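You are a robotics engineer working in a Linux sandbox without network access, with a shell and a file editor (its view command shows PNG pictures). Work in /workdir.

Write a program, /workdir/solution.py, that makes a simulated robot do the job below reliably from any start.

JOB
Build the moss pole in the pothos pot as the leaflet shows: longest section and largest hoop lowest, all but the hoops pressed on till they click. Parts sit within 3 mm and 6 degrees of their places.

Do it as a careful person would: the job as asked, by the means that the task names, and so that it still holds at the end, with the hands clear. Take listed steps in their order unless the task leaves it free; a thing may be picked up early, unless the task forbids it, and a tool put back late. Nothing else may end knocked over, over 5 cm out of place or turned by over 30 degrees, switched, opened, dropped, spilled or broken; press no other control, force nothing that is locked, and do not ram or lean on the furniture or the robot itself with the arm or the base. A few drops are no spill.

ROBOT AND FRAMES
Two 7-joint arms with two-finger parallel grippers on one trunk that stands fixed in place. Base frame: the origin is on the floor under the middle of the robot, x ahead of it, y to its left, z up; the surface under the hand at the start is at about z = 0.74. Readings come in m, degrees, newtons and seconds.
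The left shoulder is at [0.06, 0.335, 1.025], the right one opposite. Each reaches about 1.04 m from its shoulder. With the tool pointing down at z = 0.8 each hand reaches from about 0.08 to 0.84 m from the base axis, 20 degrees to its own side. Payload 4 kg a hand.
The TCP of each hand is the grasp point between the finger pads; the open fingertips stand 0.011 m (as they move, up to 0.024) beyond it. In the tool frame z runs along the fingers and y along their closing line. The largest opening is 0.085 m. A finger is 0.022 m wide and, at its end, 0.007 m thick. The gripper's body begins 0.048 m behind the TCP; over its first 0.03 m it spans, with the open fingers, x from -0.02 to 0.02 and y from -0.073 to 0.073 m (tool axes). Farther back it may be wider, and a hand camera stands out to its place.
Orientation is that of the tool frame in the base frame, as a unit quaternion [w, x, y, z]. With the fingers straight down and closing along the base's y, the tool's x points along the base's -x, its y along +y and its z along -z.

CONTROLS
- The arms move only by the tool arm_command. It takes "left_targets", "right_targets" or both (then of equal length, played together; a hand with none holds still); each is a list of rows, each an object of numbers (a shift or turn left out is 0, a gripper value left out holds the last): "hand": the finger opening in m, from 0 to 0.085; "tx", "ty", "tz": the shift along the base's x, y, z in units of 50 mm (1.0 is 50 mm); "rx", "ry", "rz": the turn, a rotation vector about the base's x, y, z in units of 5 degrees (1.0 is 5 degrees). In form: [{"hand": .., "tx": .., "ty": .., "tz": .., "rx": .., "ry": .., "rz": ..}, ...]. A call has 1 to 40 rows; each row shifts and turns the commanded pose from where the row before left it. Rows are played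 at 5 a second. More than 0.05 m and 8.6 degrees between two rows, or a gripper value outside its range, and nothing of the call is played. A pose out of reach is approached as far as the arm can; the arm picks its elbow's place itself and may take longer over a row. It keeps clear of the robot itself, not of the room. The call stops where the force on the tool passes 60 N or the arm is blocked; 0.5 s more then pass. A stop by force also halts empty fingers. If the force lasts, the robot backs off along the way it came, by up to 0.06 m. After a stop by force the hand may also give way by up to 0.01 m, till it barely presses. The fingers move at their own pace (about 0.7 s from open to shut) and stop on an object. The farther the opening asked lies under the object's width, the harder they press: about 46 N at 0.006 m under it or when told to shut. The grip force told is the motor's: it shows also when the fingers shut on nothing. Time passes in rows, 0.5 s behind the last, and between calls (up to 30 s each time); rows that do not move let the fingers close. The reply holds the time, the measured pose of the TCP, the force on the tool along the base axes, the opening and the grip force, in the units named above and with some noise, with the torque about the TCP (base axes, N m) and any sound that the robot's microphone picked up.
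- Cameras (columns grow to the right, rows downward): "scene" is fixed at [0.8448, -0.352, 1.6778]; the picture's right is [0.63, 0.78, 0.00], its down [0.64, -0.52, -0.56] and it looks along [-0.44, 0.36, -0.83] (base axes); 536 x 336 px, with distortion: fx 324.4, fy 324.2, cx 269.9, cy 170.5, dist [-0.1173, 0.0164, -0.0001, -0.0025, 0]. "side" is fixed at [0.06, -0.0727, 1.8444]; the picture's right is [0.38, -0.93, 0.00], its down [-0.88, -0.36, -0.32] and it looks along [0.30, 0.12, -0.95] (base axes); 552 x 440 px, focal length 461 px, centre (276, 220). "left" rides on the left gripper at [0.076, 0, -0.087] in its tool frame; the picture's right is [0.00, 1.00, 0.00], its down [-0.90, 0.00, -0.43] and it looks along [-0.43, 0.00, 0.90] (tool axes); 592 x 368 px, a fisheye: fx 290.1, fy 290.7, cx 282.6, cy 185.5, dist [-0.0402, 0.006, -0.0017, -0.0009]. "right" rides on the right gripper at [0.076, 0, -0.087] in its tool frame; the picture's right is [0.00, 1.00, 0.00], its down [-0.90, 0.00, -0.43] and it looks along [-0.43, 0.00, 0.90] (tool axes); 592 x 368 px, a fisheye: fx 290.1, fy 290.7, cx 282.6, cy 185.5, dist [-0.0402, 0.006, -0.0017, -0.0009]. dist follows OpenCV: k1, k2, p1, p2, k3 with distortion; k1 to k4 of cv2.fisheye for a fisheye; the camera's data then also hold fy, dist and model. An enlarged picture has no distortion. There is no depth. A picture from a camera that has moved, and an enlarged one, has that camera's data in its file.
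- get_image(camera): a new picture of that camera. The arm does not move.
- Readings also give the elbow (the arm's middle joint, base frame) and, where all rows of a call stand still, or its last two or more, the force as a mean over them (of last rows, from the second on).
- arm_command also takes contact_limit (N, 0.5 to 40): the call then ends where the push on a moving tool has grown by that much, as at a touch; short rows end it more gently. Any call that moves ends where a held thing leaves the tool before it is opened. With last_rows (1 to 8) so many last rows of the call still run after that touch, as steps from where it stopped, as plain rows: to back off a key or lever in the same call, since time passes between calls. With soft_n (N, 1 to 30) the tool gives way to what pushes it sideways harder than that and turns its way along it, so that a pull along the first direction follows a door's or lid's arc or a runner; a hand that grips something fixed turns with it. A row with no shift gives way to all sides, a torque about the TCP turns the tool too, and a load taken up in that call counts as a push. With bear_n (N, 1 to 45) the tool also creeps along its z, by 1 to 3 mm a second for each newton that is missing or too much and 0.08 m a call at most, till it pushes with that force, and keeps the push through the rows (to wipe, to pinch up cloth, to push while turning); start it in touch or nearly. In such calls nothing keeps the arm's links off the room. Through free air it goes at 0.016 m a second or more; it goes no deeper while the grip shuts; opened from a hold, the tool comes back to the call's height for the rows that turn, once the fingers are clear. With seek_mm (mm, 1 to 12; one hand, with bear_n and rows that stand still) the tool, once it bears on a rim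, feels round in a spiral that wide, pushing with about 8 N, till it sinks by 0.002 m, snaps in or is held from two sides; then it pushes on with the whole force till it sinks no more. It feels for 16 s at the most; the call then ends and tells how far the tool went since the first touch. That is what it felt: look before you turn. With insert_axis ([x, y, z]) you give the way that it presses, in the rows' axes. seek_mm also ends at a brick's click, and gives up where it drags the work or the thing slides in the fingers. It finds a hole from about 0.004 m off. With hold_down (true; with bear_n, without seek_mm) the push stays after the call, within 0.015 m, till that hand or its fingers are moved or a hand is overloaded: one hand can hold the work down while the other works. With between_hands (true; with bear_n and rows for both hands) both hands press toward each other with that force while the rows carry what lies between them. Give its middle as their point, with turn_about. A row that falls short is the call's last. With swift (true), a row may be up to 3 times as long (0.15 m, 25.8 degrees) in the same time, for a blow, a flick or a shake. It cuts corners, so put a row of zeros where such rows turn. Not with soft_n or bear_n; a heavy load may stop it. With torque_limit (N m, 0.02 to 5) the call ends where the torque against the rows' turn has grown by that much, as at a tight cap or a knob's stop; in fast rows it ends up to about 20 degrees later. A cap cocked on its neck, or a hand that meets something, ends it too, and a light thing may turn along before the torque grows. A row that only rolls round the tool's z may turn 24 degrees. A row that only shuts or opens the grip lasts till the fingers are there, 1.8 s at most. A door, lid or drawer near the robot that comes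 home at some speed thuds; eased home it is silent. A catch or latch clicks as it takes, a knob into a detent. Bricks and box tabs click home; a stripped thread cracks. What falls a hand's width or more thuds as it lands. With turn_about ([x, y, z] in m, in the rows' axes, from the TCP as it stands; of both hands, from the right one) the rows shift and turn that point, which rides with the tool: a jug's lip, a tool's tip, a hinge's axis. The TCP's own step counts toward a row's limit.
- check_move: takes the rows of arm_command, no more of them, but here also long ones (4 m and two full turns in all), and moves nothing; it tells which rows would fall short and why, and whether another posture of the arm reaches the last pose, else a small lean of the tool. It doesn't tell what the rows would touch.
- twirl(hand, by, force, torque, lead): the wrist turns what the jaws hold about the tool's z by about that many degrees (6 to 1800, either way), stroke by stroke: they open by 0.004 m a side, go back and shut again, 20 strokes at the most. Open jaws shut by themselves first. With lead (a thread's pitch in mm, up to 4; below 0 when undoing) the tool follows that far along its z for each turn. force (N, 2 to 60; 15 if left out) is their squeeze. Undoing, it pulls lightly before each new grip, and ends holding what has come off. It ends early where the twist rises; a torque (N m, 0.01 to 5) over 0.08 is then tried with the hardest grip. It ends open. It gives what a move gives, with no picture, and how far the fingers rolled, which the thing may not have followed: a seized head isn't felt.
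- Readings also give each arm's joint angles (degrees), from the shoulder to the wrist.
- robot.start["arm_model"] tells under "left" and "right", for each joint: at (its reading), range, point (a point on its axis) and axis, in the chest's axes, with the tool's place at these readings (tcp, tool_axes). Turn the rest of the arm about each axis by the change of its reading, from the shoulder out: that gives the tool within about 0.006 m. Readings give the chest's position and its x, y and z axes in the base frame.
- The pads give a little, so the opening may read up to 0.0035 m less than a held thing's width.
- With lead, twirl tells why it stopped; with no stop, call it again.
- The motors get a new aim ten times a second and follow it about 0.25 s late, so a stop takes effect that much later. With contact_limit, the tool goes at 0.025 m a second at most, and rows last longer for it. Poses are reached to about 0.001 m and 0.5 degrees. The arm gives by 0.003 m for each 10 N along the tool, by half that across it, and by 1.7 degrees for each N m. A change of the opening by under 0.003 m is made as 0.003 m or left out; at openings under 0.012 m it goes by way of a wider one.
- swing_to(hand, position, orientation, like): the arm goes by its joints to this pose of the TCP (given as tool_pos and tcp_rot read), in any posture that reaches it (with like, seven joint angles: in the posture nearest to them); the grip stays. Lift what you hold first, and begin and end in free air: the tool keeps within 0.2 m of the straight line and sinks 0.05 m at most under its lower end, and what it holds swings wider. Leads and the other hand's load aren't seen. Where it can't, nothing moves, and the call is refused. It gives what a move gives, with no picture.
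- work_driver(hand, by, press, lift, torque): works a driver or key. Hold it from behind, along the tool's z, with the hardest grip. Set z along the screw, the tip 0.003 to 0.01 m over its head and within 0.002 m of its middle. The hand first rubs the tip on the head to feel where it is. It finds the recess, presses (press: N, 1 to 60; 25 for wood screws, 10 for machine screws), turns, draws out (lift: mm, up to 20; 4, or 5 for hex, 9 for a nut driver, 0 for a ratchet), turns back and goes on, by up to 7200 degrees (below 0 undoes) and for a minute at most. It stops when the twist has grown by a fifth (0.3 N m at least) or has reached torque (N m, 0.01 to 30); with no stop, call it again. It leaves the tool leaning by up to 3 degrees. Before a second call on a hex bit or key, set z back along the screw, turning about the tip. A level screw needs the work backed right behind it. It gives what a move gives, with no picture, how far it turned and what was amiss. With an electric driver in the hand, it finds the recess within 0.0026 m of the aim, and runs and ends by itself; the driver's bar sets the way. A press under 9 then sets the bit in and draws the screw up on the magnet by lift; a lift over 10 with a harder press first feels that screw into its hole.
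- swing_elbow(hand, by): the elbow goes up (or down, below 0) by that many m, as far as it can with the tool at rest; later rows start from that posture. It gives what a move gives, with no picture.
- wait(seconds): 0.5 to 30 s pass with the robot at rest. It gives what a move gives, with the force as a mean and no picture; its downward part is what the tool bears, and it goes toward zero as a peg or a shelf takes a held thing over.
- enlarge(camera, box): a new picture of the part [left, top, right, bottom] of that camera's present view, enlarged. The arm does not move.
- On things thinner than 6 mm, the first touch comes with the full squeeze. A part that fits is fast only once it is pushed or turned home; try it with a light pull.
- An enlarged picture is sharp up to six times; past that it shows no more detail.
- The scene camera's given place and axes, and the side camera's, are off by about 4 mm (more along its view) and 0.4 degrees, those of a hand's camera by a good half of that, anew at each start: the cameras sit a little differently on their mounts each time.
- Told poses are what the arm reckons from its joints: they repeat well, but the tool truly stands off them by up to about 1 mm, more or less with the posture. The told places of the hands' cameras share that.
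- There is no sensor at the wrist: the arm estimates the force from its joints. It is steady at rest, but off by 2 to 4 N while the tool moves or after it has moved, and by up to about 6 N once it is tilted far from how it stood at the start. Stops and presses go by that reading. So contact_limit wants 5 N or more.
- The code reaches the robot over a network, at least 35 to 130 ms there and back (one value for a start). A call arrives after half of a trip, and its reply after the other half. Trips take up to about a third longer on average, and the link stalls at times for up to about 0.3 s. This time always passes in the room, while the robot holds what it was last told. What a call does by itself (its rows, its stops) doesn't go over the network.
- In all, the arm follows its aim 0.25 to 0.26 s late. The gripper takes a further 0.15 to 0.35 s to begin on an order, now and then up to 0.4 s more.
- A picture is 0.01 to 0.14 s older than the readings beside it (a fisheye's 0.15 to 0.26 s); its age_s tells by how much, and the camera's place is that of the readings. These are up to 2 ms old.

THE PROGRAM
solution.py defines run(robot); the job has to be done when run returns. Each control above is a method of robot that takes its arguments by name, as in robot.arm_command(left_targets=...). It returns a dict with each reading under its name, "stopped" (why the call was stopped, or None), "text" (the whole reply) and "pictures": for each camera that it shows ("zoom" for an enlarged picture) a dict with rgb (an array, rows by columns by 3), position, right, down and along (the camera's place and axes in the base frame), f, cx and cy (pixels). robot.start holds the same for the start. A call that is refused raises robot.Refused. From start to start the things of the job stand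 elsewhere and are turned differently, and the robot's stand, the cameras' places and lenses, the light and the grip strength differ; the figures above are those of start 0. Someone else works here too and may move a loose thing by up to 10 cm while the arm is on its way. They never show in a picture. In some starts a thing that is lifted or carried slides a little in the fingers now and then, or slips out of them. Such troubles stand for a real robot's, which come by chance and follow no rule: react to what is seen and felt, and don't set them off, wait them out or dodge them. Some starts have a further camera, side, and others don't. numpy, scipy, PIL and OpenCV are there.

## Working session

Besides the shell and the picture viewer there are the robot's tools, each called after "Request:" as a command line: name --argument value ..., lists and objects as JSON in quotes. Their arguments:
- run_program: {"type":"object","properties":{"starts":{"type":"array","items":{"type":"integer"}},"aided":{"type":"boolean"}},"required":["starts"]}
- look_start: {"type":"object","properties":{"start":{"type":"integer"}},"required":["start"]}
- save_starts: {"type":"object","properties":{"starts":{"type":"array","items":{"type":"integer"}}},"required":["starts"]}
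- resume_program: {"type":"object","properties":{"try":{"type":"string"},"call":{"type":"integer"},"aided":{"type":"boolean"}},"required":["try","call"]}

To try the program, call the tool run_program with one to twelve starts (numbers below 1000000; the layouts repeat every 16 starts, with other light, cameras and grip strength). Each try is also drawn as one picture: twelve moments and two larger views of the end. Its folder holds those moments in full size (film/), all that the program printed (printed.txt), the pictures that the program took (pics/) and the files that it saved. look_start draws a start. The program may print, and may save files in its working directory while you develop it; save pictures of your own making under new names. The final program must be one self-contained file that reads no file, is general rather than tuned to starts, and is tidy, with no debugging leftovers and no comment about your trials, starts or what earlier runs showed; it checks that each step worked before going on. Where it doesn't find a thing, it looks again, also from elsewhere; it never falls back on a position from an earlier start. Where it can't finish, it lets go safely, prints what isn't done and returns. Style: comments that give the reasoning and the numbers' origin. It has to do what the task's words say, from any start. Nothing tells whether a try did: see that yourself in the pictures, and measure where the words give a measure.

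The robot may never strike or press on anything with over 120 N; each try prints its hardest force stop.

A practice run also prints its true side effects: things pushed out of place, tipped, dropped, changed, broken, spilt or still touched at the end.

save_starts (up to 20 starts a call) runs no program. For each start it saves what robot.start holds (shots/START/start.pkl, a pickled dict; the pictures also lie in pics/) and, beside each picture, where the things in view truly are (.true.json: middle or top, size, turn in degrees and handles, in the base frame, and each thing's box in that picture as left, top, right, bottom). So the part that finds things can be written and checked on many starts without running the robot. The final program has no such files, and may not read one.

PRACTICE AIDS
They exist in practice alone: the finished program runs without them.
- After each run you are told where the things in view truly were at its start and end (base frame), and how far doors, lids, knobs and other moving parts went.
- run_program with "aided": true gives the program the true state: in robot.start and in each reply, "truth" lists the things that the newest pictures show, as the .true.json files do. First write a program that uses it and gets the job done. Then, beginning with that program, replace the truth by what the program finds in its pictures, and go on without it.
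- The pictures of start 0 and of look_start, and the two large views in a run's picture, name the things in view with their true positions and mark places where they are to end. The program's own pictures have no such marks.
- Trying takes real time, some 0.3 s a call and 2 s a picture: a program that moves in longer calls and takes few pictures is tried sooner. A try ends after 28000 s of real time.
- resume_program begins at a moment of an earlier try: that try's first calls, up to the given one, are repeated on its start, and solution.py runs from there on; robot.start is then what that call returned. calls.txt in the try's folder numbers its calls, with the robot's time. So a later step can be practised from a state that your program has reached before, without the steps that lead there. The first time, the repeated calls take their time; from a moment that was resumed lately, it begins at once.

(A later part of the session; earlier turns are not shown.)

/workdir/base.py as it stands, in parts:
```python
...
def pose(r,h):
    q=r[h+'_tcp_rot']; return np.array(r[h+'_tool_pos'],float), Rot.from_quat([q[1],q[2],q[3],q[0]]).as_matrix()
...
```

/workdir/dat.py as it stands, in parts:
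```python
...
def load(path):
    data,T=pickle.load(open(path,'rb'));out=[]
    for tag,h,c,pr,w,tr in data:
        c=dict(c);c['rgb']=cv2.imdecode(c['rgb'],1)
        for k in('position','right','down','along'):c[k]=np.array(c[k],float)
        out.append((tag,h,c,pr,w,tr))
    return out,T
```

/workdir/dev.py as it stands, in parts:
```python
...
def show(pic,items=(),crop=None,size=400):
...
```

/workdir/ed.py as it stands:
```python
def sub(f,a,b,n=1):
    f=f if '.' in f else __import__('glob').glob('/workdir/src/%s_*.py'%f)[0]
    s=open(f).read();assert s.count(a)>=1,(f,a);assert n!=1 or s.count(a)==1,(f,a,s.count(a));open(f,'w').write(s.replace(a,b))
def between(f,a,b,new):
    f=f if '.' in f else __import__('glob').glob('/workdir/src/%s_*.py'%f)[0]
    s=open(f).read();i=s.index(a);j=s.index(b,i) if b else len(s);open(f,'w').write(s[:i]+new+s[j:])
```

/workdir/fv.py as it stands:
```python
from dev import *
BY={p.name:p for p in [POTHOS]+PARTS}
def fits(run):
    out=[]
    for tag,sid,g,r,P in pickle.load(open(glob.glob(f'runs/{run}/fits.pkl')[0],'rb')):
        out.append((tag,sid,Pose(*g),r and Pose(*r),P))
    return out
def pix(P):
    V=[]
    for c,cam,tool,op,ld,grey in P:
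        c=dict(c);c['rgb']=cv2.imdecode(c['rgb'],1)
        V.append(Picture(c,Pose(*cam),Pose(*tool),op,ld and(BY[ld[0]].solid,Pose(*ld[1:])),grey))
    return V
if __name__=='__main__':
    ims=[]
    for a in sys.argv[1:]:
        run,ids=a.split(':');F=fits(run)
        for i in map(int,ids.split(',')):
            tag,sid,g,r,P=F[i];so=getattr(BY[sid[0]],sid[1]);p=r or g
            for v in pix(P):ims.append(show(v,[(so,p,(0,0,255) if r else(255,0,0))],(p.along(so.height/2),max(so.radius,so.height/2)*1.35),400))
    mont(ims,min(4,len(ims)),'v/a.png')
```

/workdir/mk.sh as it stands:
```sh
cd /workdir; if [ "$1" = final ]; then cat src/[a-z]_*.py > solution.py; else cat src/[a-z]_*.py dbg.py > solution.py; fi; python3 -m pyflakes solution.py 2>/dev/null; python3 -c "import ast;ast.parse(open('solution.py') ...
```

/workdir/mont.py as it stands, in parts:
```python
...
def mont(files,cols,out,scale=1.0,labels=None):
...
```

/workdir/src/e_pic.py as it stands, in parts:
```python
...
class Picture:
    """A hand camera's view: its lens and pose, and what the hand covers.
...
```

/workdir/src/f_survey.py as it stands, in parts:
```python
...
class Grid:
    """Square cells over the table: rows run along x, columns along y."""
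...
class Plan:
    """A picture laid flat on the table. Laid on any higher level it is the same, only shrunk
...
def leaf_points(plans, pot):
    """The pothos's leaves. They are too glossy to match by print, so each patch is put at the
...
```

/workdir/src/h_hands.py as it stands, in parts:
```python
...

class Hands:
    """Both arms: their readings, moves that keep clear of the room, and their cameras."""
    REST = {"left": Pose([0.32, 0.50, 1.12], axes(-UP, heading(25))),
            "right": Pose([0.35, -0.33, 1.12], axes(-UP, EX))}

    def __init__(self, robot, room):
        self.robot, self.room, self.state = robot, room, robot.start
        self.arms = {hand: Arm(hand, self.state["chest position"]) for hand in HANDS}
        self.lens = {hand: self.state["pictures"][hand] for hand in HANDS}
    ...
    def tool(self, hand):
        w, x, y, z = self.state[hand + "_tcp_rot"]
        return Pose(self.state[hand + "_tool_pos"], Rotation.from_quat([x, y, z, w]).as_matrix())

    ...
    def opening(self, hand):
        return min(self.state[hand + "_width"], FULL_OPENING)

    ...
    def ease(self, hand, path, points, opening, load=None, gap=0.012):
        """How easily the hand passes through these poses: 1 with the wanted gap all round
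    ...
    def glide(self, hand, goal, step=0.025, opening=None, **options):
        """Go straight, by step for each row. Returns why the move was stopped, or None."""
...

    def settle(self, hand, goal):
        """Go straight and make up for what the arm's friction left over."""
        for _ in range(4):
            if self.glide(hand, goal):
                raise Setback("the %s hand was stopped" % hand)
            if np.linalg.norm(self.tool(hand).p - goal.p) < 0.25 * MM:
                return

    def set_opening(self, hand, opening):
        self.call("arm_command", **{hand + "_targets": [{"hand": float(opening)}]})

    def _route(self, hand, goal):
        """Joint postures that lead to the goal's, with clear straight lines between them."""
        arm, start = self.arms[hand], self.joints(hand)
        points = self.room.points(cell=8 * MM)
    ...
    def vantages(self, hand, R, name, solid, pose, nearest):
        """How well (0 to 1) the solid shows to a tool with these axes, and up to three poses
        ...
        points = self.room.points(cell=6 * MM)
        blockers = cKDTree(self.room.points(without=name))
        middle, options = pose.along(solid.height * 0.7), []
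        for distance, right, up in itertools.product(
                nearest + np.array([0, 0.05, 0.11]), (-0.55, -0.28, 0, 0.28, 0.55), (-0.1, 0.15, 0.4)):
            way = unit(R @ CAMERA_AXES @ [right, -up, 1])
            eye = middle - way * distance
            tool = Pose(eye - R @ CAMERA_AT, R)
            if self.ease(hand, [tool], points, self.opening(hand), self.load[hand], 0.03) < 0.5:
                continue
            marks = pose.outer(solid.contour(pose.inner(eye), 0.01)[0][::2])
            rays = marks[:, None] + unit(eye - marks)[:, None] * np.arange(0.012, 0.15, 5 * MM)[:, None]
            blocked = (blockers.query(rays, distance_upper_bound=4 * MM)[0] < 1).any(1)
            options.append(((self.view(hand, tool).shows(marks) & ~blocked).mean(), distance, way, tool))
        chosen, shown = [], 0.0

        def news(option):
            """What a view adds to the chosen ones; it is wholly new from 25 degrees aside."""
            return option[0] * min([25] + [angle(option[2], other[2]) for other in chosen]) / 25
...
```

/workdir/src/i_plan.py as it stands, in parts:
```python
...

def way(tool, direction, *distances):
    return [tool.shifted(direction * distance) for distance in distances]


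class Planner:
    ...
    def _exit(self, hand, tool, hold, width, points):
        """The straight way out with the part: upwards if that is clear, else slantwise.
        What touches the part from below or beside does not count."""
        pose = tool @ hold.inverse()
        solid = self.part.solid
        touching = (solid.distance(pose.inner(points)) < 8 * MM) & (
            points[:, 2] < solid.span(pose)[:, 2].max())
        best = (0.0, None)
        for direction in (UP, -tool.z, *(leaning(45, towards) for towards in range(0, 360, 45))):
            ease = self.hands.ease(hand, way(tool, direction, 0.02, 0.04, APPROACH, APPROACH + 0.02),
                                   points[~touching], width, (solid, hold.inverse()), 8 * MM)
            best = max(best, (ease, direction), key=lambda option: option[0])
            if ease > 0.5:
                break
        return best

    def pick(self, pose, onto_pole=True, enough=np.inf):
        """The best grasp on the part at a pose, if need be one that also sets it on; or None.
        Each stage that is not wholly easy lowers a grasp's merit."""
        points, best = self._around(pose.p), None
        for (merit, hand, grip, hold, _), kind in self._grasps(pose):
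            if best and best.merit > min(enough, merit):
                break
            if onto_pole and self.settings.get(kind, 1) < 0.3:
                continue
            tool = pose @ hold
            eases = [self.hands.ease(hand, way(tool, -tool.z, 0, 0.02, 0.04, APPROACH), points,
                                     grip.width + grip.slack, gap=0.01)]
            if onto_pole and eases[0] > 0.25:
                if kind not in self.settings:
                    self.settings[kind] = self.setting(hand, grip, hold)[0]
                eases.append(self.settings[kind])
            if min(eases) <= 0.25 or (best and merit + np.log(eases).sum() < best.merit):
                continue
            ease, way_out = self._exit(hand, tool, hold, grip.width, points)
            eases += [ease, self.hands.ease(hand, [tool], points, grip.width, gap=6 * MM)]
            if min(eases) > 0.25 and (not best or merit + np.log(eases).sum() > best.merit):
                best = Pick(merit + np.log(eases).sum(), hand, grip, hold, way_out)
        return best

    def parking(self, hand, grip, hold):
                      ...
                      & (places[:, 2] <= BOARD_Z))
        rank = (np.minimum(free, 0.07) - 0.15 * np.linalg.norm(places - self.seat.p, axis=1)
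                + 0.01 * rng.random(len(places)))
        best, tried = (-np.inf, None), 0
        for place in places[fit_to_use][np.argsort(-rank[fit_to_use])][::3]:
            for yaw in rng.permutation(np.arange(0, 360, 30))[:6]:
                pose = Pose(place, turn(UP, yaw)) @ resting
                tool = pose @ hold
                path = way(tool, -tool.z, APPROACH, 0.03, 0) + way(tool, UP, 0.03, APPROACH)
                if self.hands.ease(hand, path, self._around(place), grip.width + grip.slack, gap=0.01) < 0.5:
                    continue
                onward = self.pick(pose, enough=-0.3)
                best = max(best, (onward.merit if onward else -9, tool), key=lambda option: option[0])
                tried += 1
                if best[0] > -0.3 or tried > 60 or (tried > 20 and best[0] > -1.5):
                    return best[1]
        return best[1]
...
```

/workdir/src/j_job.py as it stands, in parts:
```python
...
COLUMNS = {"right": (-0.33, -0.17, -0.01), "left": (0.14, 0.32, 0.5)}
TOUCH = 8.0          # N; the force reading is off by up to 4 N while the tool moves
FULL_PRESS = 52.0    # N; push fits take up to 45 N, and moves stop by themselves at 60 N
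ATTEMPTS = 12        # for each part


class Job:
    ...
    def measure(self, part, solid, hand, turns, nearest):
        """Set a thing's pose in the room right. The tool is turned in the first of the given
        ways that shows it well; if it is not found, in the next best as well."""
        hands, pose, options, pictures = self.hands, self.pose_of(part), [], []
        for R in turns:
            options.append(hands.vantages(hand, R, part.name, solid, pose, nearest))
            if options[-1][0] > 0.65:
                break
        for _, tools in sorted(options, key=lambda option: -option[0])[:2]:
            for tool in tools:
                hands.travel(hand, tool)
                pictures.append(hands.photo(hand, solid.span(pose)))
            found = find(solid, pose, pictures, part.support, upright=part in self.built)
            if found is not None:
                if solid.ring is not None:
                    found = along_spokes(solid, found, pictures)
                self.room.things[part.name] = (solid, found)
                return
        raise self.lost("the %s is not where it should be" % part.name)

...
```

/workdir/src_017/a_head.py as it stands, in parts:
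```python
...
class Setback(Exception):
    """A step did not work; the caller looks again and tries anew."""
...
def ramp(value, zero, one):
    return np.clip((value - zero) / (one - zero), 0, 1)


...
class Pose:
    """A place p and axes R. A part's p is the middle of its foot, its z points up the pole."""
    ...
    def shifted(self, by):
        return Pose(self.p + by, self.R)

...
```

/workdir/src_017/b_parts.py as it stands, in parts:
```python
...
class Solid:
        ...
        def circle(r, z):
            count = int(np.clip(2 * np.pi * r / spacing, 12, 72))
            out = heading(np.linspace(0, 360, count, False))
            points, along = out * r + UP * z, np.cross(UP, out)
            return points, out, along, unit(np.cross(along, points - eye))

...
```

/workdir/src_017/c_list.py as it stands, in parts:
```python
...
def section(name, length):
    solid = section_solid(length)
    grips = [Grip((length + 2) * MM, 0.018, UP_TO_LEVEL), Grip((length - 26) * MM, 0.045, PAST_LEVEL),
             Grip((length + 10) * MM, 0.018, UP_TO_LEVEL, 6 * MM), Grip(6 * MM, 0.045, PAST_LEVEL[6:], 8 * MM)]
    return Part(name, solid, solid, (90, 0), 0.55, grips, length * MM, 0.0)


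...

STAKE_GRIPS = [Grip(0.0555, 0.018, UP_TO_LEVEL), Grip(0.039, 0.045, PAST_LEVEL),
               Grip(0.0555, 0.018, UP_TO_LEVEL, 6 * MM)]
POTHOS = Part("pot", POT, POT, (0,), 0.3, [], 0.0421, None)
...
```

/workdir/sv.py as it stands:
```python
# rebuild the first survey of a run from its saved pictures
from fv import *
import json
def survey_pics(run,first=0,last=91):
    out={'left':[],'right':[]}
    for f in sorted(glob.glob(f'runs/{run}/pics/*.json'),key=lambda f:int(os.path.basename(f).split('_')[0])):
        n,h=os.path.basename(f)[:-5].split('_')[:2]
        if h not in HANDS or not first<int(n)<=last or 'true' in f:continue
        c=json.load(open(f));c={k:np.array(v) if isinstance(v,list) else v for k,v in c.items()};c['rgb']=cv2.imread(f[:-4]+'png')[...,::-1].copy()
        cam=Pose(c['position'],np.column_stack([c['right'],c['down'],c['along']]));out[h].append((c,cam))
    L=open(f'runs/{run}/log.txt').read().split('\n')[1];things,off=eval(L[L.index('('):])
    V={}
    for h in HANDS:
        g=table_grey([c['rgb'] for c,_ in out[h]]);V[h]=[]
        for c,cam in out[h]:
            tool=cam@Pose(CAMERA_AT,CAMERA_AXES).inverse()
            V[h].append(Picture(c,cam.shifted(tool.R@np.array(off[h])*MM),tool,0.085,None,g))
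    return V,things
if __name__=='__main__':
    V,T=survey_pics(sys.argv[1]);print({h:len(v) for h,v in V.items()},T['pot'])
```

```bash
cd /workdir; sed -i 's/if h not in HANDS or not first<int(n)<=last or/if h not in HANDS or int(n)==0 or int(n)>112 or len(out[h])>=12 or/' sv.py; cat > t14.py <<'EOF'
from sv import *
def cached(run):
    f=f'v/pl_{run}.pkl'
    if not os.path.exists(f):
        V,T=survey_pics(run);pot=np.array(T['pot'])*MM
        A=sorted(V['left']+V['right'],key=lambda p:np.linalg.norm(p.camera.p[:2]-pot[:2]))[:12]
        pickle.dump(([(p.lens,p.camera.p,p.camera.R,p.tool.p,p.tool.R,p.grey) for p in A],pot),open(f,'wb'))
    A,pot=pickle.load(open(f,'rb'))
    return [Plan(Picture(l,Pose(a,b),Pose(c,d),0.085,None,g)) for l,a,b,c,d,g in A],Pose(pot,np.eye(3))
RUNS=['017_start%d'%i for i in(2,3,4,6,7,8)]+['019_start%d'%i for i in(1,5,9,10,11,12)]
if __name__=='__main__':
  ims=[]
  for run in RUNS:
    A,pot=cached(run);L=leaf_points(A,pot);g=Grid(pot.p[:2]-0.16,pot.p[:2]+0.16,1*MM)
    im=np.uint8(np.clip(A[0].on(g,0.855,A[0].rgb),0,1.6)**0.8*170)[...,::-1].copy()
    for p in L:
        q=A[0].eye+(p-A[0].eye)*(A[0].eye[2]-0.855)/(A[0].eye[2]-p[2]);u=(q[:2]-g.low)/g.cell
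        cv2.circle(im,(int(u[1]),int(u[0])),0,cv2.applyColorMap(np.uint8([[ramp(p[2],0.83,0.9)*255]]),cv2.COLORMAP_JET)[0,0].tolist(),-1)
    ims.append(im[::-1,::-1].copy())
  mont(ims,4,'v/a.png')
EOF
python3 t14.py
```

```text
(no output)
```

View /workdir/v/a.png

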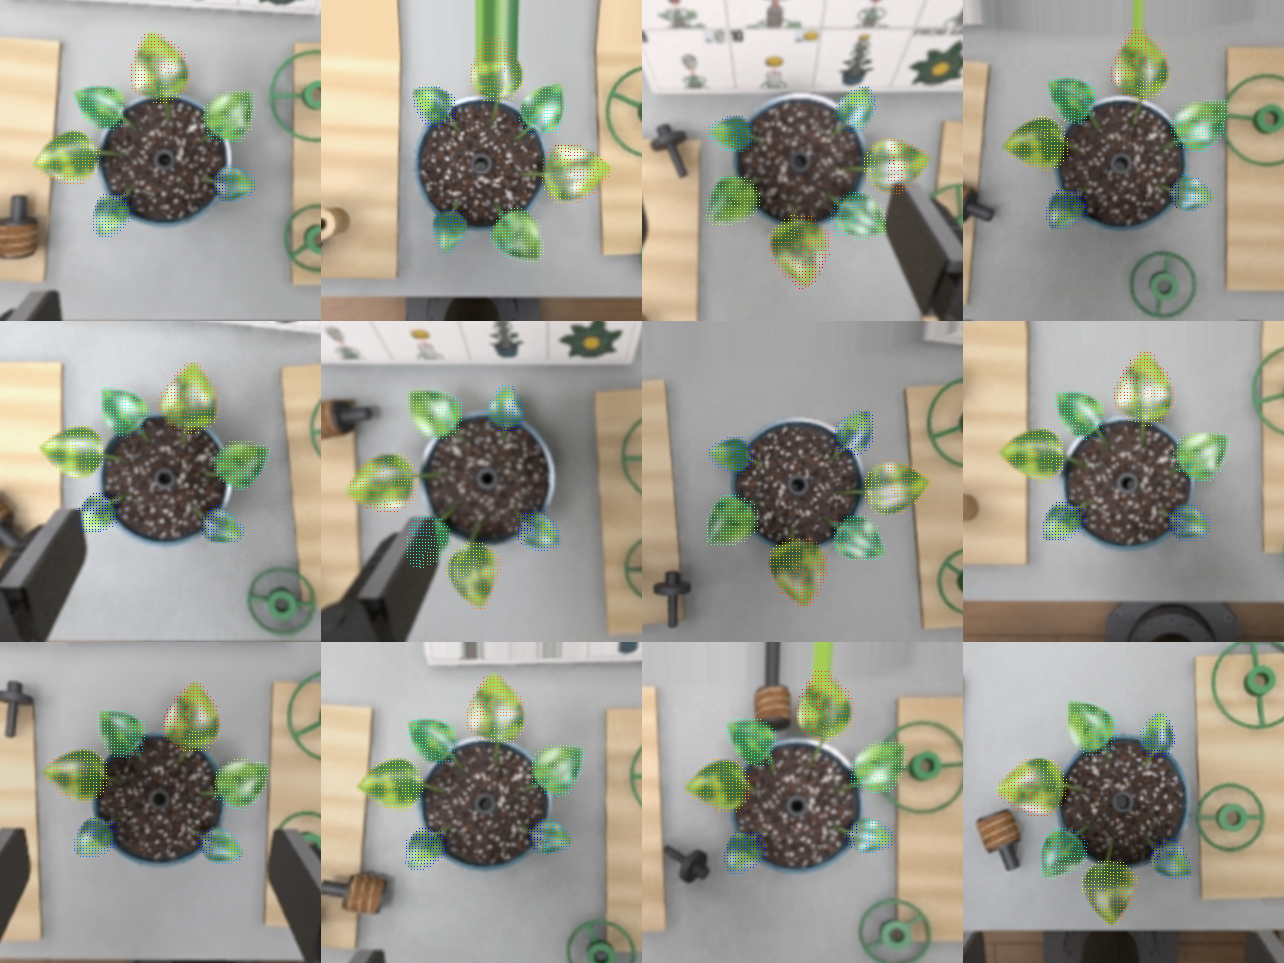

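```bash
cd /workdir; python3 - <<'EOF'
from ed import *
sub('i','''def way(tool, direction, *distances):
    return [tool.shifted(direction * distance) for distance in distances]
''','''def way(tool, direction, first, last):
    """Poses along a straight move, so close together that no leaf passes between them."""
    return [tool.shifted(direction * distance)
            for distance in np.linspace(first, last, int(abs(last - first) / 0.021) + 2)]
''')
sub('i',"way(tool, direction, 0.02, 0.04, APPROACH, APPROACH + 0.02)","way(tool, direction, 0.02, APPROACH + 0.02)")
sub('i',"way(tool, -tool.z, 0, 0.02, 0.04, APPROACH)","way(tool, -tool.z, 0, APPROACH)")
sub('i',"way(tool, -tool.z, APPROACH, 0.03, 0) + way(tool, UP, 0.03, APPROACH)","way(tool, -tool.z, APPROACH, 0) + way(tool, UP, 0.02, APPROACH)")
between('h','    def settle(','    def set_opening','''    def settle(self, hand, goal):
        """Go straight, feeling for what may be in the way, and make up for the millimetre
        that the arm's friction leaves over."""
        start = self.tool(hand)
        for _ in range(4):
            stopped = self.glide(hand, goal, contact_limit=TOUCH + 2)
            miss = np.linalg.norm(self.tool(hand).p - goal.p)
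            if stopped or miss > 4 * MM:
                self.glide(hand, start, 0.01)
                raise Setback("the %s hand met something" % hand)
            if miss < 0.3 * MM:
                return

''')
sub('j','TOUCH = 8.0          # N; the force reading is off by up to 4 N while the tool moves\n','')
sub('h','class Hands:','TOUCH = 8.0    # N; the force reading is off by up to 4 N while the tool moves\n\n\nclass Hands:')
EOF
sed -n 122,131p runs/019_start1/calls.txt
cat > exp9.py <<'EOF'
def run(robot):
    r=robot.start;h='left';p0,R=pose(r,h);print(p0,R[:,0],R[:,2],r['left_width'])
    def tr():
        r=robot.get_image(camera='left');return [(np.round(np.array(t['centre'])*1e3,1).tolist(),t['tilt'],t['yaw']) for t in r['truth'] if 'stake' in t['name']],r['pictures']['left']['rgb']
    for i in range(8):
        t,im=tr();cv2.imwrite('s%d.png'%i,im[150:,130:440,::-1]);print(((pose(r,h)[0]-p0)*1e3).round(1),r['left_force'],t)
        d=R[:,2]*0.1;r=robot.arm_command(left_targets=[dict(tx=d[0],ty=d[1],tz=d[2])],contact_limit=10)
        if r['stopped']:print('stop')
EOF
cat base.py exp9.py > solution.py
```

```text
122 175.9 s swing_to
123 176.9 s wait
124 177.0 s enlarge
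125 178.0 s arm_command
126 178.7 s arm_command
127 179.5 s arm_command
128 180.2 s arm_command
129 182.2 s arm_command
130 183.0 s arm_command
131 183.9 s arm_command
```

Request:
resume_program --try "019_start1" --call 128 --aided true

```text
start 1: the program ran to its end; ended at 187 s after 16 calls; force stops 0; side effects: none; picture: runs/021_start1/film.png
truly, at the start (base frame, m): potted pothos middle [0.487, 0.078, 0.815], turned 94.0 degrees; large hoop middle [0.598, -0.15, 0.756], turned 110.0 degrees; medium hoop middle [0.56, -0.317, 0.756], turned -152.0 degrees; small hoop middle [0.39, -0.148, 0.756], turned -126.0 degrees; black stake middle [0.372, 0.237, 0.772], turned -89.0 degrees; long coir section middle [0.594, 0.545, 0.771], turned -42.0 degrees; medium coir section middle [0.514, 0.466, 0.772], turned 54.0 degrees; short coir section middle [0.43, 0.441, 0.772], turned 49.0 degrees; white drip cup middle [0.429, -0.254, 0.775], turned -109.0 degrees; yellow lid middle [0.342, -0.359, 0.755], turned 52.0 degrees; left pole parts board middle [0.485, 0.39, 0.768], turned -85.0 degrees; right pole parts board middle [0.497, -0.225, 0.744], turned -86.0 degrees; pole leaflet middle [0.823, 0.034, 0.873], turned -98.0 degrees
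truly, at the end (base frame, m): potted pothos middle [0.487, 0.078, 0.815], turned 94.0 degrees; large hoop middle [0.598, -0.15, 0.756], turned 110.0 degrees; medium hoop middle [0.56, -0.317, 0.756], turned -152.0 degrees; small hoop middle [0.39, -0.148, 0.756], turned -126.0 degrees; black stake middle [0.372, 0.237, 0.772], turned -89.0 degrees; long coir section middle [0.594, 0.545, 0.771], turned -42.0 degrees; medium coir section middle [0.514, 0.466, 0.772], turned 54.0 degrees; short coir section middle [0.43, 0.441, 0.772], turned 49.0 degrees; white drip cup middle [0.429, -0.254, 0.775], turned -109.0 degrees; yellow lid middle [0.342, -0.359, 0.755], turned 52.0 degrees; left pole parts board middle [0.485, 0.39, 0.768], turned -85.0 degrees; right pole parts board middle [0.497, -0.225, 0.744], turned -86.0 degrees
[0.4041 0.2381 0.8192] [ 0.99995     0.00799379 -0.00600784] [-0.00599184 -0.00202395 -0.99998   ] 0.032
[0. 0. 0.] [-0.2, 0.4, -0.8] [([372.0, 237.0, 772.0], 90, -89.0)]
[-0.7 -0.6 -5.2] [0.3, 1.0, -1.0] [([372.0, 237.0, 772.0], 90, -89.0)]
[ -0.9  -0.4 -10.3] [0.3, 0.5, -0.5] [([372.0, 237.0, 772.0], 90, -89.0)]
[ -0.1  -0.6 -14.4] [-0.1, 0.1, -1.0] [([372.0, 237.0, 772.0], 90, -89.0)]
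[ -0.5  -0.5 -20.1] [-0.8, 0.8, -0.1] [([372.0, 237.0, 772.0], 90, -89.0)]
[ -0.1  -0.6 -25. ] [-0.2, 0.4, 0.3] [([372.0, 237.0, 772.0], 90, -89.0)]
[ -0.8  -1.  -30.1] [0.4, 0.1, -0.5] [([372.0, 237.0, 772.0], 90, -89.0)]
[ -0.4  -0.6 -35.6] [-0.8, 1.9, -0.4] [([372.0, 237.0, 772.0], 90, -89.0)]
```

```bash
cd /workdir; cat > exp9.py <<'EOF'
def run(robot):
    r=robot.start;h='left';p0,R=pose(r,h)
    for i in range(4):
        r=robot.get_image(camera='left');cv2.imwrite('s%d.png'%i,r['pictures']['left']['rgb'][100:,130:440,::-1])
        print(r['t'],pose(r,h)[0],r['left_force'],[(np.round(np.array(t['centre'])*1e3,1).tolist(),t['tilt'],t['yaw']) for t in r['truth'] if 'stake' in t['name']]);robot.wait(seconds=0.5)
EOF
cat base.py exp9.py > solution.py
```

```text
(no output)
```

Request:
resume_program --try "019_start1" --call 129 --aided true

```text
start 1: the program crashed; ended at 182 s after 1 calls; force stops 0; side effects: mp stake is still touched; picture: runs/022_start1/film.png
truly, at the start (base frame, m): potted pothos middle [0.487, 0.078, 0.815], turned 94.0 degrees; large hoop middle [0.598, -0.15, 0.756], turned 110.0 degrees; medium hoop middle [0.56, -0.317, 0.756], turned -152.0 degrees; small hoop middle [0.39, -0.148, 0.756], turned -126.0 degrees; black stake middle [0.372, 0.237, 0.772], turned -89.0 degrees; long coir section middle [0.594, 0.545, 0.771], turned -42.0 degrees; medium coir section middle [0.514, 0.466, 0.772], turned 54.0 degrees; short coir section middle [0.43, 0.441, 0.772], turned 49.0 degrees; white drip cup middle [0.429, -0.254, 0.775], turned -109.0 degrees; yellow lid middle [0.342, -0.359, 0.755], turned 52.0 degrees; left pole parts board middle [0.485, 0.39, 0.768], turned -85.0 degrees; right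 pole parts board middle [0.497, -0.225, 0.744], turned -86.0 degrees; pole leaflet middle [0.823, 0.034, 0.873], turned -98.0 degrees
truly, at the end (base frame, m): potted pothos middle [0.487, 0.078, 0.815], turned 94.0 degrees; large hoop middle [0.598, -0.15, 0.756], turned 110.0 degrees; medium hoop middle [0.56, -0.317, 0.756], turned -152.0 degrees; small hoop middle [0.39, -0.148, 0.756], turned -126.0 degrees; black stake middle [0.375, 0.213, 0.765], turned -69.0 degrees; long coir section middle [0.594, 0.546, 0.771], turned -42.0 degrees; medium coir section middle [0.514, 0.467, 0.772], turned 53.0 degrees; short coir section middle [0.43, 0.442, 0.772], turned 49.0 degrees; white drip cup middle [0.429, -0.254, 0.775], turned -109.0 degrees; yellow lid middle [0.342, -0.359, 0.755], turned 52.0 degrees; left pole parts board middle [0.485, 0.391, 0.768], turned -86.0 degrees; right pole parts board middle [0.497, -0.225, 0.744], turned -86.0 degrees
Traceback (most recent call last):
  File "solution.py", line 55, in run
    print(r['t'],pose(r,h)[0],r['left_force'],[(np.round(np.array(t['centre'])*1e3,1).tolist(),t['tilt'],t['yaw']) for t in r['truth'] if 'stake' in t['name']]);robot.wait(seconds=0.5)
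          ~^^^^^
KeyError: 't'
```

```bash
cd /workdir; cat > lg.py <<'EOF'
# digest of a run's logs: setbacks with context, contacts, seeks
import sys,glob,re
for f in sorted(glob.glob('runs/%s_start*/log.txt'%sys.argv[1])):
    L=open(f).read().split('\n');print('==',f[5:-8],L[-2][:14]);show=set()
    for i,l in enumerate(L):
        if 'SETBACK' in l or 'STAGE' in l:show|=set(range(i-int(sys.argv[2]),i+1))
        if '  !' in l and 'snap' not in l and not('TOUCH' in l and 'press' in L[i-1]) and 'swing_to was refused' not in l:show.add(i)
        m=re.search(r'n [23] sup (\S+)/(\S+) d \(\[(.*?)\]',l)
        if m and(float(m[1])<0.68*float(m[2]) or max(map(abs,eval(m[3])))>6):show.add(i)
    for i in sorted(show):
        if 'survey (' not in L[i]:print('  ',re.sub(r'\s+',' ',L[i])[:150])
EOF
python3 lg.py 019 2 | sed -n '/start10/,$p'
```

```text
== 019_start10 1295.9 #883 < 
== 019_start11 1351.3 #988 < 
    782.6 #559 > set_on short section
    783.7 #561 find F38 n 1 sup 0.59/0.44 d ([0.2, 0.4, 0.9], 0.4) 
    783.7 #561 SETBACK no clear way for the left arm
   1005.7 #717 < choose_pick right m0.4 w48 slack14 th15v tilt15 exit0
   1014.7 #723 last F53 sup 0.01 [-0.0, 0.0, 0.0]
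   1014.7 #723 SETBACK the cup is no longer where it was
   1229.0 #896 ! arm_command row 4 (right hand): the held thing left the tool None [('right', [-1.1, 3.1, 0.0], 0.0339)]
== 019_start12 1401.0 #961 < 
    534.4 #366 > inspect medium section
    560.6 #378 find F22 n 3 sup 0.03/0.55 d None 1.00
    560.6 #378 SETBACK the medium section is not where it should be
    731.6 #509 ! arm_command row 7 (left hand): TOUCH None [('left', [2.1, 1.5, 2.2], 0.0445)]
    939.7 #632 find F37 n 3 sup 0.65/0.55 d ([-0.1, -1.3, 6.1], 1.8) 0.98
== 019_start5 1288.8 #934 < 
    566.4 #413 ! arm_command row 10 (left hand): TOUCH None [('left', [1.2, 1.4, 1.0], 0.0445)]
    697.3 #510 > inspect short section
    718.6 #522 find F36 n 3 sup 0.01/0.55 d None 1.00
    718.6 #522 SETBACK the short section is not where it should be
== 019_start9 1400.6 #928 < 
    218.0 #128 find F1 n 3 sup 0.73/0.60 d ([-0.8, 0.4, 1.1], 0.5) 1.00
    218.0 #128 < inspect [587.9, 315.5, 771.5] tilt 90.1
    218.0 #128 < choose_pick STAGE left m0.2 w18 slack14 th90^ tilt0 exit0
    254.3 #146 ! arm_command row 22 (left hand): TOUCH None [('left', [1.6, 0.2, -0.1], 0.0177)]
    736.4 #472 ! arm_command row 10 (left hand): TOUCH None [('left', [-0.2, -0.1, -1.5], 0.0177)]
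   1279.4 #848 ! arm_command row 4 (left hand): the held thing left the tool None [('left', [-1.0, 0.6, 0.0], 0.0384)]
```

```bash
cd /workdir; grep -B6 -A8 "held thing left" runs/019_start11/log.txt runs/019_start9/log.txt -h | cut -c1-160; grep -h -A3 "#509\|#413" runs/019_start12/log.txt runs/019_start5/log.txt | cut -c1-130; grep -h "< lower" runs/019*/log.txt | sed 's/.*lower//' | tr -d '\n' | sed 's/np.True_, //g' | cut -c1-1400
```

```text
1188.5 #858 > let_go ('[511.8, -78.7, 1065.8] tilt 0.1', [-1.1, 2.8, 5.5])
1207.3 #875   find F60 n 3 sup 0.81/0.70 d ([-0.5, -0.1, 1.6], 0.2) 1.00
1207.3 #875 < set_on (True, '[511.2, -78.7, 1065.9] tilt 0.2')
1207.3 #875 > press cup
1219.3 #885   ! arm_command row 5 (right hand): TOUCH None [('right', [-1.2, 2.4, 0.8], 0.0374)]
1227.8 #895   ! arm_command  snap [('right', [-1.8, 3.3, 25.1], 0.0359)]
1229.0 #896   ! arm_command row 4 (right hand): the held thing left the tool None [('right', [-1.1, 3.1, 0.0], 0.0339)]
1230.1 #897 < press (None, '[511.2, -78.7, 1065.9] tilt 0.2')
1230.1 #897 > inspect lid
1258.4 #912   find F61 n 3 sup 0.77/0.70 d ([-1.2, -2.1, 1.9], 1.1) 1.00
1258.4 #912 < inspect [500.2, -507.5, 748.7] tilt 0.3
1258.4 #912 < choose_pick right m0.1 w56 slack14 th12v tilt12 exit0
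1270.1 #918   last F62 sup 0.66 [-0.6, -0.1, -0.2]
1279.8 #925 < take 0.0562
1279.8 #925 > set_on lid
--
1234.9 #814 > let_go ('[517.4, 131.3, 1065.6] tilt 0.1', [-1.4, 0.1, 3.6])
1246.1 #825   find F60 n 3 sup 0.77/0.70 d ([-0.2, 0.0, 1.7], 0.2) 1.00
1246.1 #825 < set_on (True, '[517.0, 130.9, 1065.6] tilt 0.2')
1246.1 #825 > press cup
1267.2 #835   ! arm_command row 5 (left hand): TOUCH None [('left', [0.4, 0.8, 1.4], 0.0381)]
1278.0 #847   ! arm_command  snap [('left', [-0.9, 1.3, 32.2], 0.036)]
1279.4 #848   ! arm_command row 4 (left hand): the held thing left the tool None [('left', [-1.0, 0.6, 0.0], 0.0384)]
1280.5 #849 < press (None, '[517.0, 130.9, 1065.6] tilt 0.2')
1280.5 #849 > inspect lid
1300.8 #861   find F61 n 3 sup 0.77/0.70 d ([-1.1, -1.8, 0.2], 2.5) 0.33 0.33 0.85
1300.8 #861 < inspect [379.5, -280.8, 748.4] tilt 0.7
1300.8 #861 < choose_pick right m0.0 w56 slack14 th28v tilt29 exit0
1313.0 #867   last F62 sup 0.66 [0.2, 0.8, -0.6]
1323.1 #874 < take 0.0561
1323.1 #874 > set_on lid
 731.6 #509   ! arm_command row 7 (left hand): TOUCH None [('left', [2.1, 1.5, 2.2], 0.0445)]
 749.6 #510 < lower (np.True_, [-6.1, -0.8, 2.0])
 749.6 #510 > let_go ('[462.3, -18.3, 931.8] tilt 1.2', [6.4, 2.8, 12.6])
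 765.9 #523   find F29 n 3 sup 0.68/0.55 d ([-0.8, -0.7, 1.4], 0.1) 0.62 0.93
--
 566.4 #413   ! arm_command row 10 (left hand): TOUCH None [('left', [1.2, 1.4, 1.0], 0.0445)]
 566.4 #413 < lower (np.True_, [0.3, -0.0, 2.0])
 566.4 #413 > let_go ('[497.1, 41.7, 932.5] tilt 0.1', [1.2, 1.4, 1.0])
 580.1 #427   find F28 n 3 sup 0.65/0.55 d ([-0.0, -0.9, 1.6], 0.4) 0.91
 580.1 #427 < set_on (True, '[496.7, 40.8, 932.1] tilt 0.4')
 580.1 #427 > press medium section
 ([0.7, -0.4, 18.2]) ([-0.0, -0.4, 0.9]) ([0.1, 0.0, 0.0]) ([0.2, 0.1, 1.5]) ([-0.1, -0.2, -0.8]) ([0.2, -0.1, 1.8]) ([0.0, 0.4, -0.3]) ([0.2, -0.1, 1.1]) ([-0.8, 0.4, 1.4]) ([1.1, 0.3, 17.1]) ([-0.2, 0.2, 0.8]) ([-0.3, -0.4, -0.6]) ([0.7, 0.5, 1.1]) ([-0.4, 0.3, -0.1]) ([-0.7, -0.4, 1.1]) ([0.2, 0.4, 0.0]) ([-0.4, 0.5, 1.7]) ([0.2, -0.1, 1.8]) ([-0.1, 0.1, 17.4]) ([-0.1, -0.8, 1.1]) ([0.4, 0.4, -0.5]) ([-1.2, 0.2, 1.8]) ([-0.3, 0.2, -0.0]) ([0.4, -0.3, 1.1]) ([0.3, 0.4, 0.3]) ([-0.0, -0.2, 1.5]) ([-0.3, -0.1, 1.2]) ([-0.4, -0.0, 16.7]) ([0.1, -0.7, 1.9]) ([0.1, 0.4, -0.5]) ([-6.1, -0.8, 2.0]) ([0.1, 1.0, -0.1]) ([-0.4, -0.7, 1.7]) ([0.5, 0.8, 0.1]) ([0.1, -0.1, 1.3]) ([-0.3, -0.3, 2.0]) ([-0.6, -0.2, 16.7]) ([-0.4, -0.2, 1.5]) ([-0.3, 0.1, -0.5]) ([0.3, -0.0, 2.0]) ([-0.2, 0.4, -0.4]) ([-0.0, 0.1, 1.3]) ([0.3, 0.1, -0.4]) ([-0.3, 0.4, 1.2]) ([0.8, -0.2, 1.5]) ([-0.8, -0.2, 16.9]) ([0.9, 0.1, 0.9]) ([-0.4, -0.7, 0.1]) ([0.2, 0.1, 1.8]) ([-0.2, -0.6, -0.5]) ([-0.5, 0.2, 1.0]) ([0.2, -0.3, 0.0]) ([0.1, 0.4, 1.7]) ([0.3, -0.2, 1.7])
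```

```bash
cd /workdir; python3 - <<'EOF'
from ed import *
sub('b',"Grip((length + 2) * MM, 0.018, UP_TO_LEVEL)","Grip((length + 4.5) * MM, 0.018, UP_TO_LEVEL)")
sub('b',"""STAKE_GRIPS = [Grip(0.0555, 0.018, UP_TO_LEVEL), Grip(0.039, 0.045, PAST_LEVEL),
               Grip(0.0555, 0.018, UP_TO_LEVEL, 6 * MM)]""","""# Fingers stay 4 mm off the shoulder under a spigot: touched there, a lying part shoots away.
STAKE_GRIPS = [Grip(0.058, 0.018, UP_TO_LEVEL), Grip(0.039, 0.045, PAST_LEVEL),
               Grip(0.058, 0.018, UP_TO_LEVEL, 6 * MM)]""")
sub('h',"""            if self.ease(hand, [tool], points, self.opening(hand), self.load[hand], 0.03) < 0.5:
                continue
""","""            if way[2] > -0.25:    # spigots and sockets show only from above
                continue
            if self.ease(hand, [tool], points, self.opening(hand), self.load[hand], 0.03) < 0.5:
                continue
""")
sub('j',"""        for R in turns:
            options.append(hands.vantages(hand, R, part.name, solid, pose, nearest))
            if options[-1][0] > 0.65:
                break
""","""        for rank, R in enumerate(turns):
            shown, tools = hands.vantages(hand, R, part.name, solid, pose, nearest)
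            options.append((shown * 0.97 ** rank, tools))
            if shown > 0.65:
                break
""")
EOF
sh mk.sh; (python3 t7.py 0 1 2 3 4 5 6 > /tmp/a.txt &  python3 t7.py 8 9 10 11 12 13 15 > /tmp/b.txt; wait); cat /tmp/a.txt /tmp/b.txt | sed 's/ | lar[^|]*//; s/ | sma[^|]*//; s/| lid.*//; s/| med . m[^|]*w36[^|]*//'
```

```text
0 22s sta l m-0.2 w18 th40v tilt21 | lon l m0.1 w18 th70v tilt21| med l m0.2 w18 th70v tilt20 | sho l m0.0 w45 th80^ tilt10| cup r m0.4 w48 th15v tilt15 
1 21s sta l m-2.0 w18n th50v tilt48 | lon l m-1.5 w45 th80v tilt11| med l m0.3 w18 th60v tilt30 | sho l m0.3 w18 th60v tilt30| cup r m0.4 w48 th30v tilt30 
2 23s sta l m-1.2 w18 th80v tilt10 | lon l m-0.1 w18 th90v tilt15| med l m0.3 w18 th50v tilt40 | sho l m-0.4 w18n th90v tilt15| cup r m0.4 w48 th30v tilt30 
3 17s sta r m-0.6 w18 th70v tilt19 | lon l m0.3 w18 th50v tilt29| med l m0.1 w18 th90v tilt0 | sho l m-0.2 w18 th90v tilt15| cup r m0.4 w48 th15v tilt15 
4 13s sta STAGE l m-0.2 w18 th90v tilt15 -> l m0.4 w18 th30v tilt39 | lon STAGE None| med l m0.2 w18 th80v tilt10 | sho l m0.2 w18 th90v tilt0| cup r m0.3 w48 th40v tilt40 
5 16s sta l m-0.0 w18 th70v tilt13 | lon l m-0.2 w18 th90v tilt15| med l m-0.1 w45 th90^ tilt0 | sho l m0.3 w18 th30v tilt60| cup r m0.4 w48 th30v tilt30 
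6 25s sta l m0.1 w18 th70v tilt20 | lon l m-0.2 w18 th90v tilt0| med l m0.0 w45 th90v tilt0 | sho l m0.1 w18 th90v tilt0| cup r m0.3 w48 th40v tilt40 
8 21s sta l m-0.6 w18 th30v tilt61 | lon l m0.2 w18 th80v tilt10| med l m0.1 w18 th90v tilt0 | sho l m0.2 w18 th90v tilt0| cup r m0.4 w48 th15v tilt13 
9 20s sta l m-3.2 w18 th80v tilt18 slant | lon l m-0.6 w18n th80v tilt18| med l m0.3 w18 th70v tilt19 | sho l m-0.0 w18 th30v tilt60| cup r m0.3 w48 th40v tilt40 
10 21s sta l m-0.4 w18n th70v tilt20 | lon l m0.2 w18 th70v tilt21| med l m0.3 w18 th30v tilt59 | sho l m0.3 w18 th50v tilt23| cup r m0.3 w48 th30v tilt30 
11 17s sta r m-0.6 w18 th80v tilt28 | lon l m0.2 w18 th80v tilt11| med l m0.3 w18 th50v tilt40 | sho l m-2.8 w45n th80^ tilt18 slant| cup r m0.4 w48 th15v tilt15 
12 18s sta l m-0.8 w18 th50v tilt42 | lon l m-0.3 w45 th80^ tilt11| med l m0.2 w18 th90v tilt0 | sho r m-0.1 w18 th50v tilt40 slant| cup r m0.4 w48 th15v tilt15 
13 28s sta STAGE r m-0.6 w18 th70v tilt12 -> l m-0.1 w18 th60v tilt9 | lon l m0.3 w18 th60v tilt30| med l m0.3 w18 th60v tilt30 | sho l m0.2 w18 th80v tilt11| cup r m0.4 w48 th30v tilt30 
15 20s sta l m-1.3 w18n th80v tilt18 | lon l m0.0 w45 th80^ tilt10| med l m0.4 w18 th15v tilt15 | sho l m-0.9 w45 th105^ tilt15| cup r m0.3 w48 th50v tilt50 Traceback (most recent call last):
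  File "<stdin>", line 2, in <module>
  File "/workdir/ed.py", line 3, in sub
    s=open(f).read();assert s.count(a)>=1,(f,a);assert n!=1 or s.count(a)==1,(f,a,s.count(a));open(f,'w').write(s.replace(a,b))
                            ^^^^^^^^^^^^^
AssertionError: ('/workdir/src/b_parts.py', 'Grip((length + 2) * MM, 0.018, UP_TO_LEVEL)')
```

```bash
cd /workdir; grep -n "Grip(" src/b_parts.py; grep -n "way\[2\]" src/h_hands.py; grep -n "0.97" src/j_job.py; ls -la --time-style=full-iso src; diff src_017/b_parts.py src/b_parts.py
```

```text
total 116
drwxr-xr-x 2 agent agent  4096 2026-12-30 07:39:17.140171597 +0000 .
drwxr-xr-x 9 agent agent  4096 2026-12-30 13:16:00.871264270 +0000 ..
-rw-r--r-- 1 agent agent  3054 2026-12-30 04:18:00.807898885 +0000 a_head.py
-rw-r--r-- 1 agent agent  7234 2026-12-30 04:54:31.215051858 +0000 b_parts.py
-rw-r--r-- 1 agent agent  2384 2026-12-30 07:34:11.483620986 +0000 c_list.py
-rw-r--r-- 1 agent agent  4756 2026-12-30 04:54:31.191727911 +0000 d_body.py
-rw-r--r-- 1 agent agent 13427 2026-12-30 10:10:21.728807945 +0000 e_pic.py
-rw-r--r-- 1 agent agent 15502 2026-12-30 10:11:49.362406589 +0000 f_survey.py
-rw-r--r-- 1 agent agent  2576 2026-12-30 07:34:11.483457188 +0000 g_room.py
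-rw-r--r-- 1 agent agent 14346 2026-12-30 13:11:34.802519626 +0000 h_hands.py
-rw-r--r-- 1 agent agent 10182 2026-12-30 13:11:34.801427984 +0000 i_plan.py
-rw-r--r-- 1 agent agent 18416 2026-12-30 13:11:34.802300935 +0000 j_job.py
```

```bash
cd /workdir; python3 - <<'EOF'
from ed import *
sub('c',"Grip((length + 2) * MM, 0.018, UP_TO_LEVEL)","Grip((length + 4.5) * MM, 0.018, UP_TO_LEVEL)")
sub('c',"""STAKE_GRIPS = [Grip(0.0555, 0.018, UP_TO_LEVEL), Grip(0.039, 0.045, PAST_LEVEL),
               Grip(0.0555, 0.018, UP_TO_LEVEL, 6 * MM)]""","""# Fingers stay 4 mm off the shoulder under a spigot: touched there, a lying part shoots away.
STAKE_GRIPS = [Grip(0.058, 0.018, UP_TO_LEVEL), Grip(0.039, 0.045, PAST_LEVEL),
               Grip(0.058, 0.018, UP_TO_LEVEL, 6 * MM)]""")
sub('h',"""            if self.ease(hand, [tool], points, self.opening(hand), self.load[hand], 0.03) < 0.5:
                continue
""","""            if way[2] > -0.25:    # spigots and sockets show only from above
                continue
            if self.ease(hand, [tool], points, self.opening(hand), self.load[hand], 0.03) < 0.5:
                continue
""")
sub('j',"""        for R in turns:
            options.append(hands.vantages(hand, R, part.name, solid, pose, nearest))
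            if options[-1][0] > 0.65:
                break
""","""        for rank, R in enumerate(turns):
            shown, tools = hands.vantages(hand, R, part.name, solid, pose, nearest)
            options.append((shown * 0.97 ** rank, tools))
            if shown > 0.65:
                break
""")
EOF
sh mk.sh
```

```text
(no output)
```

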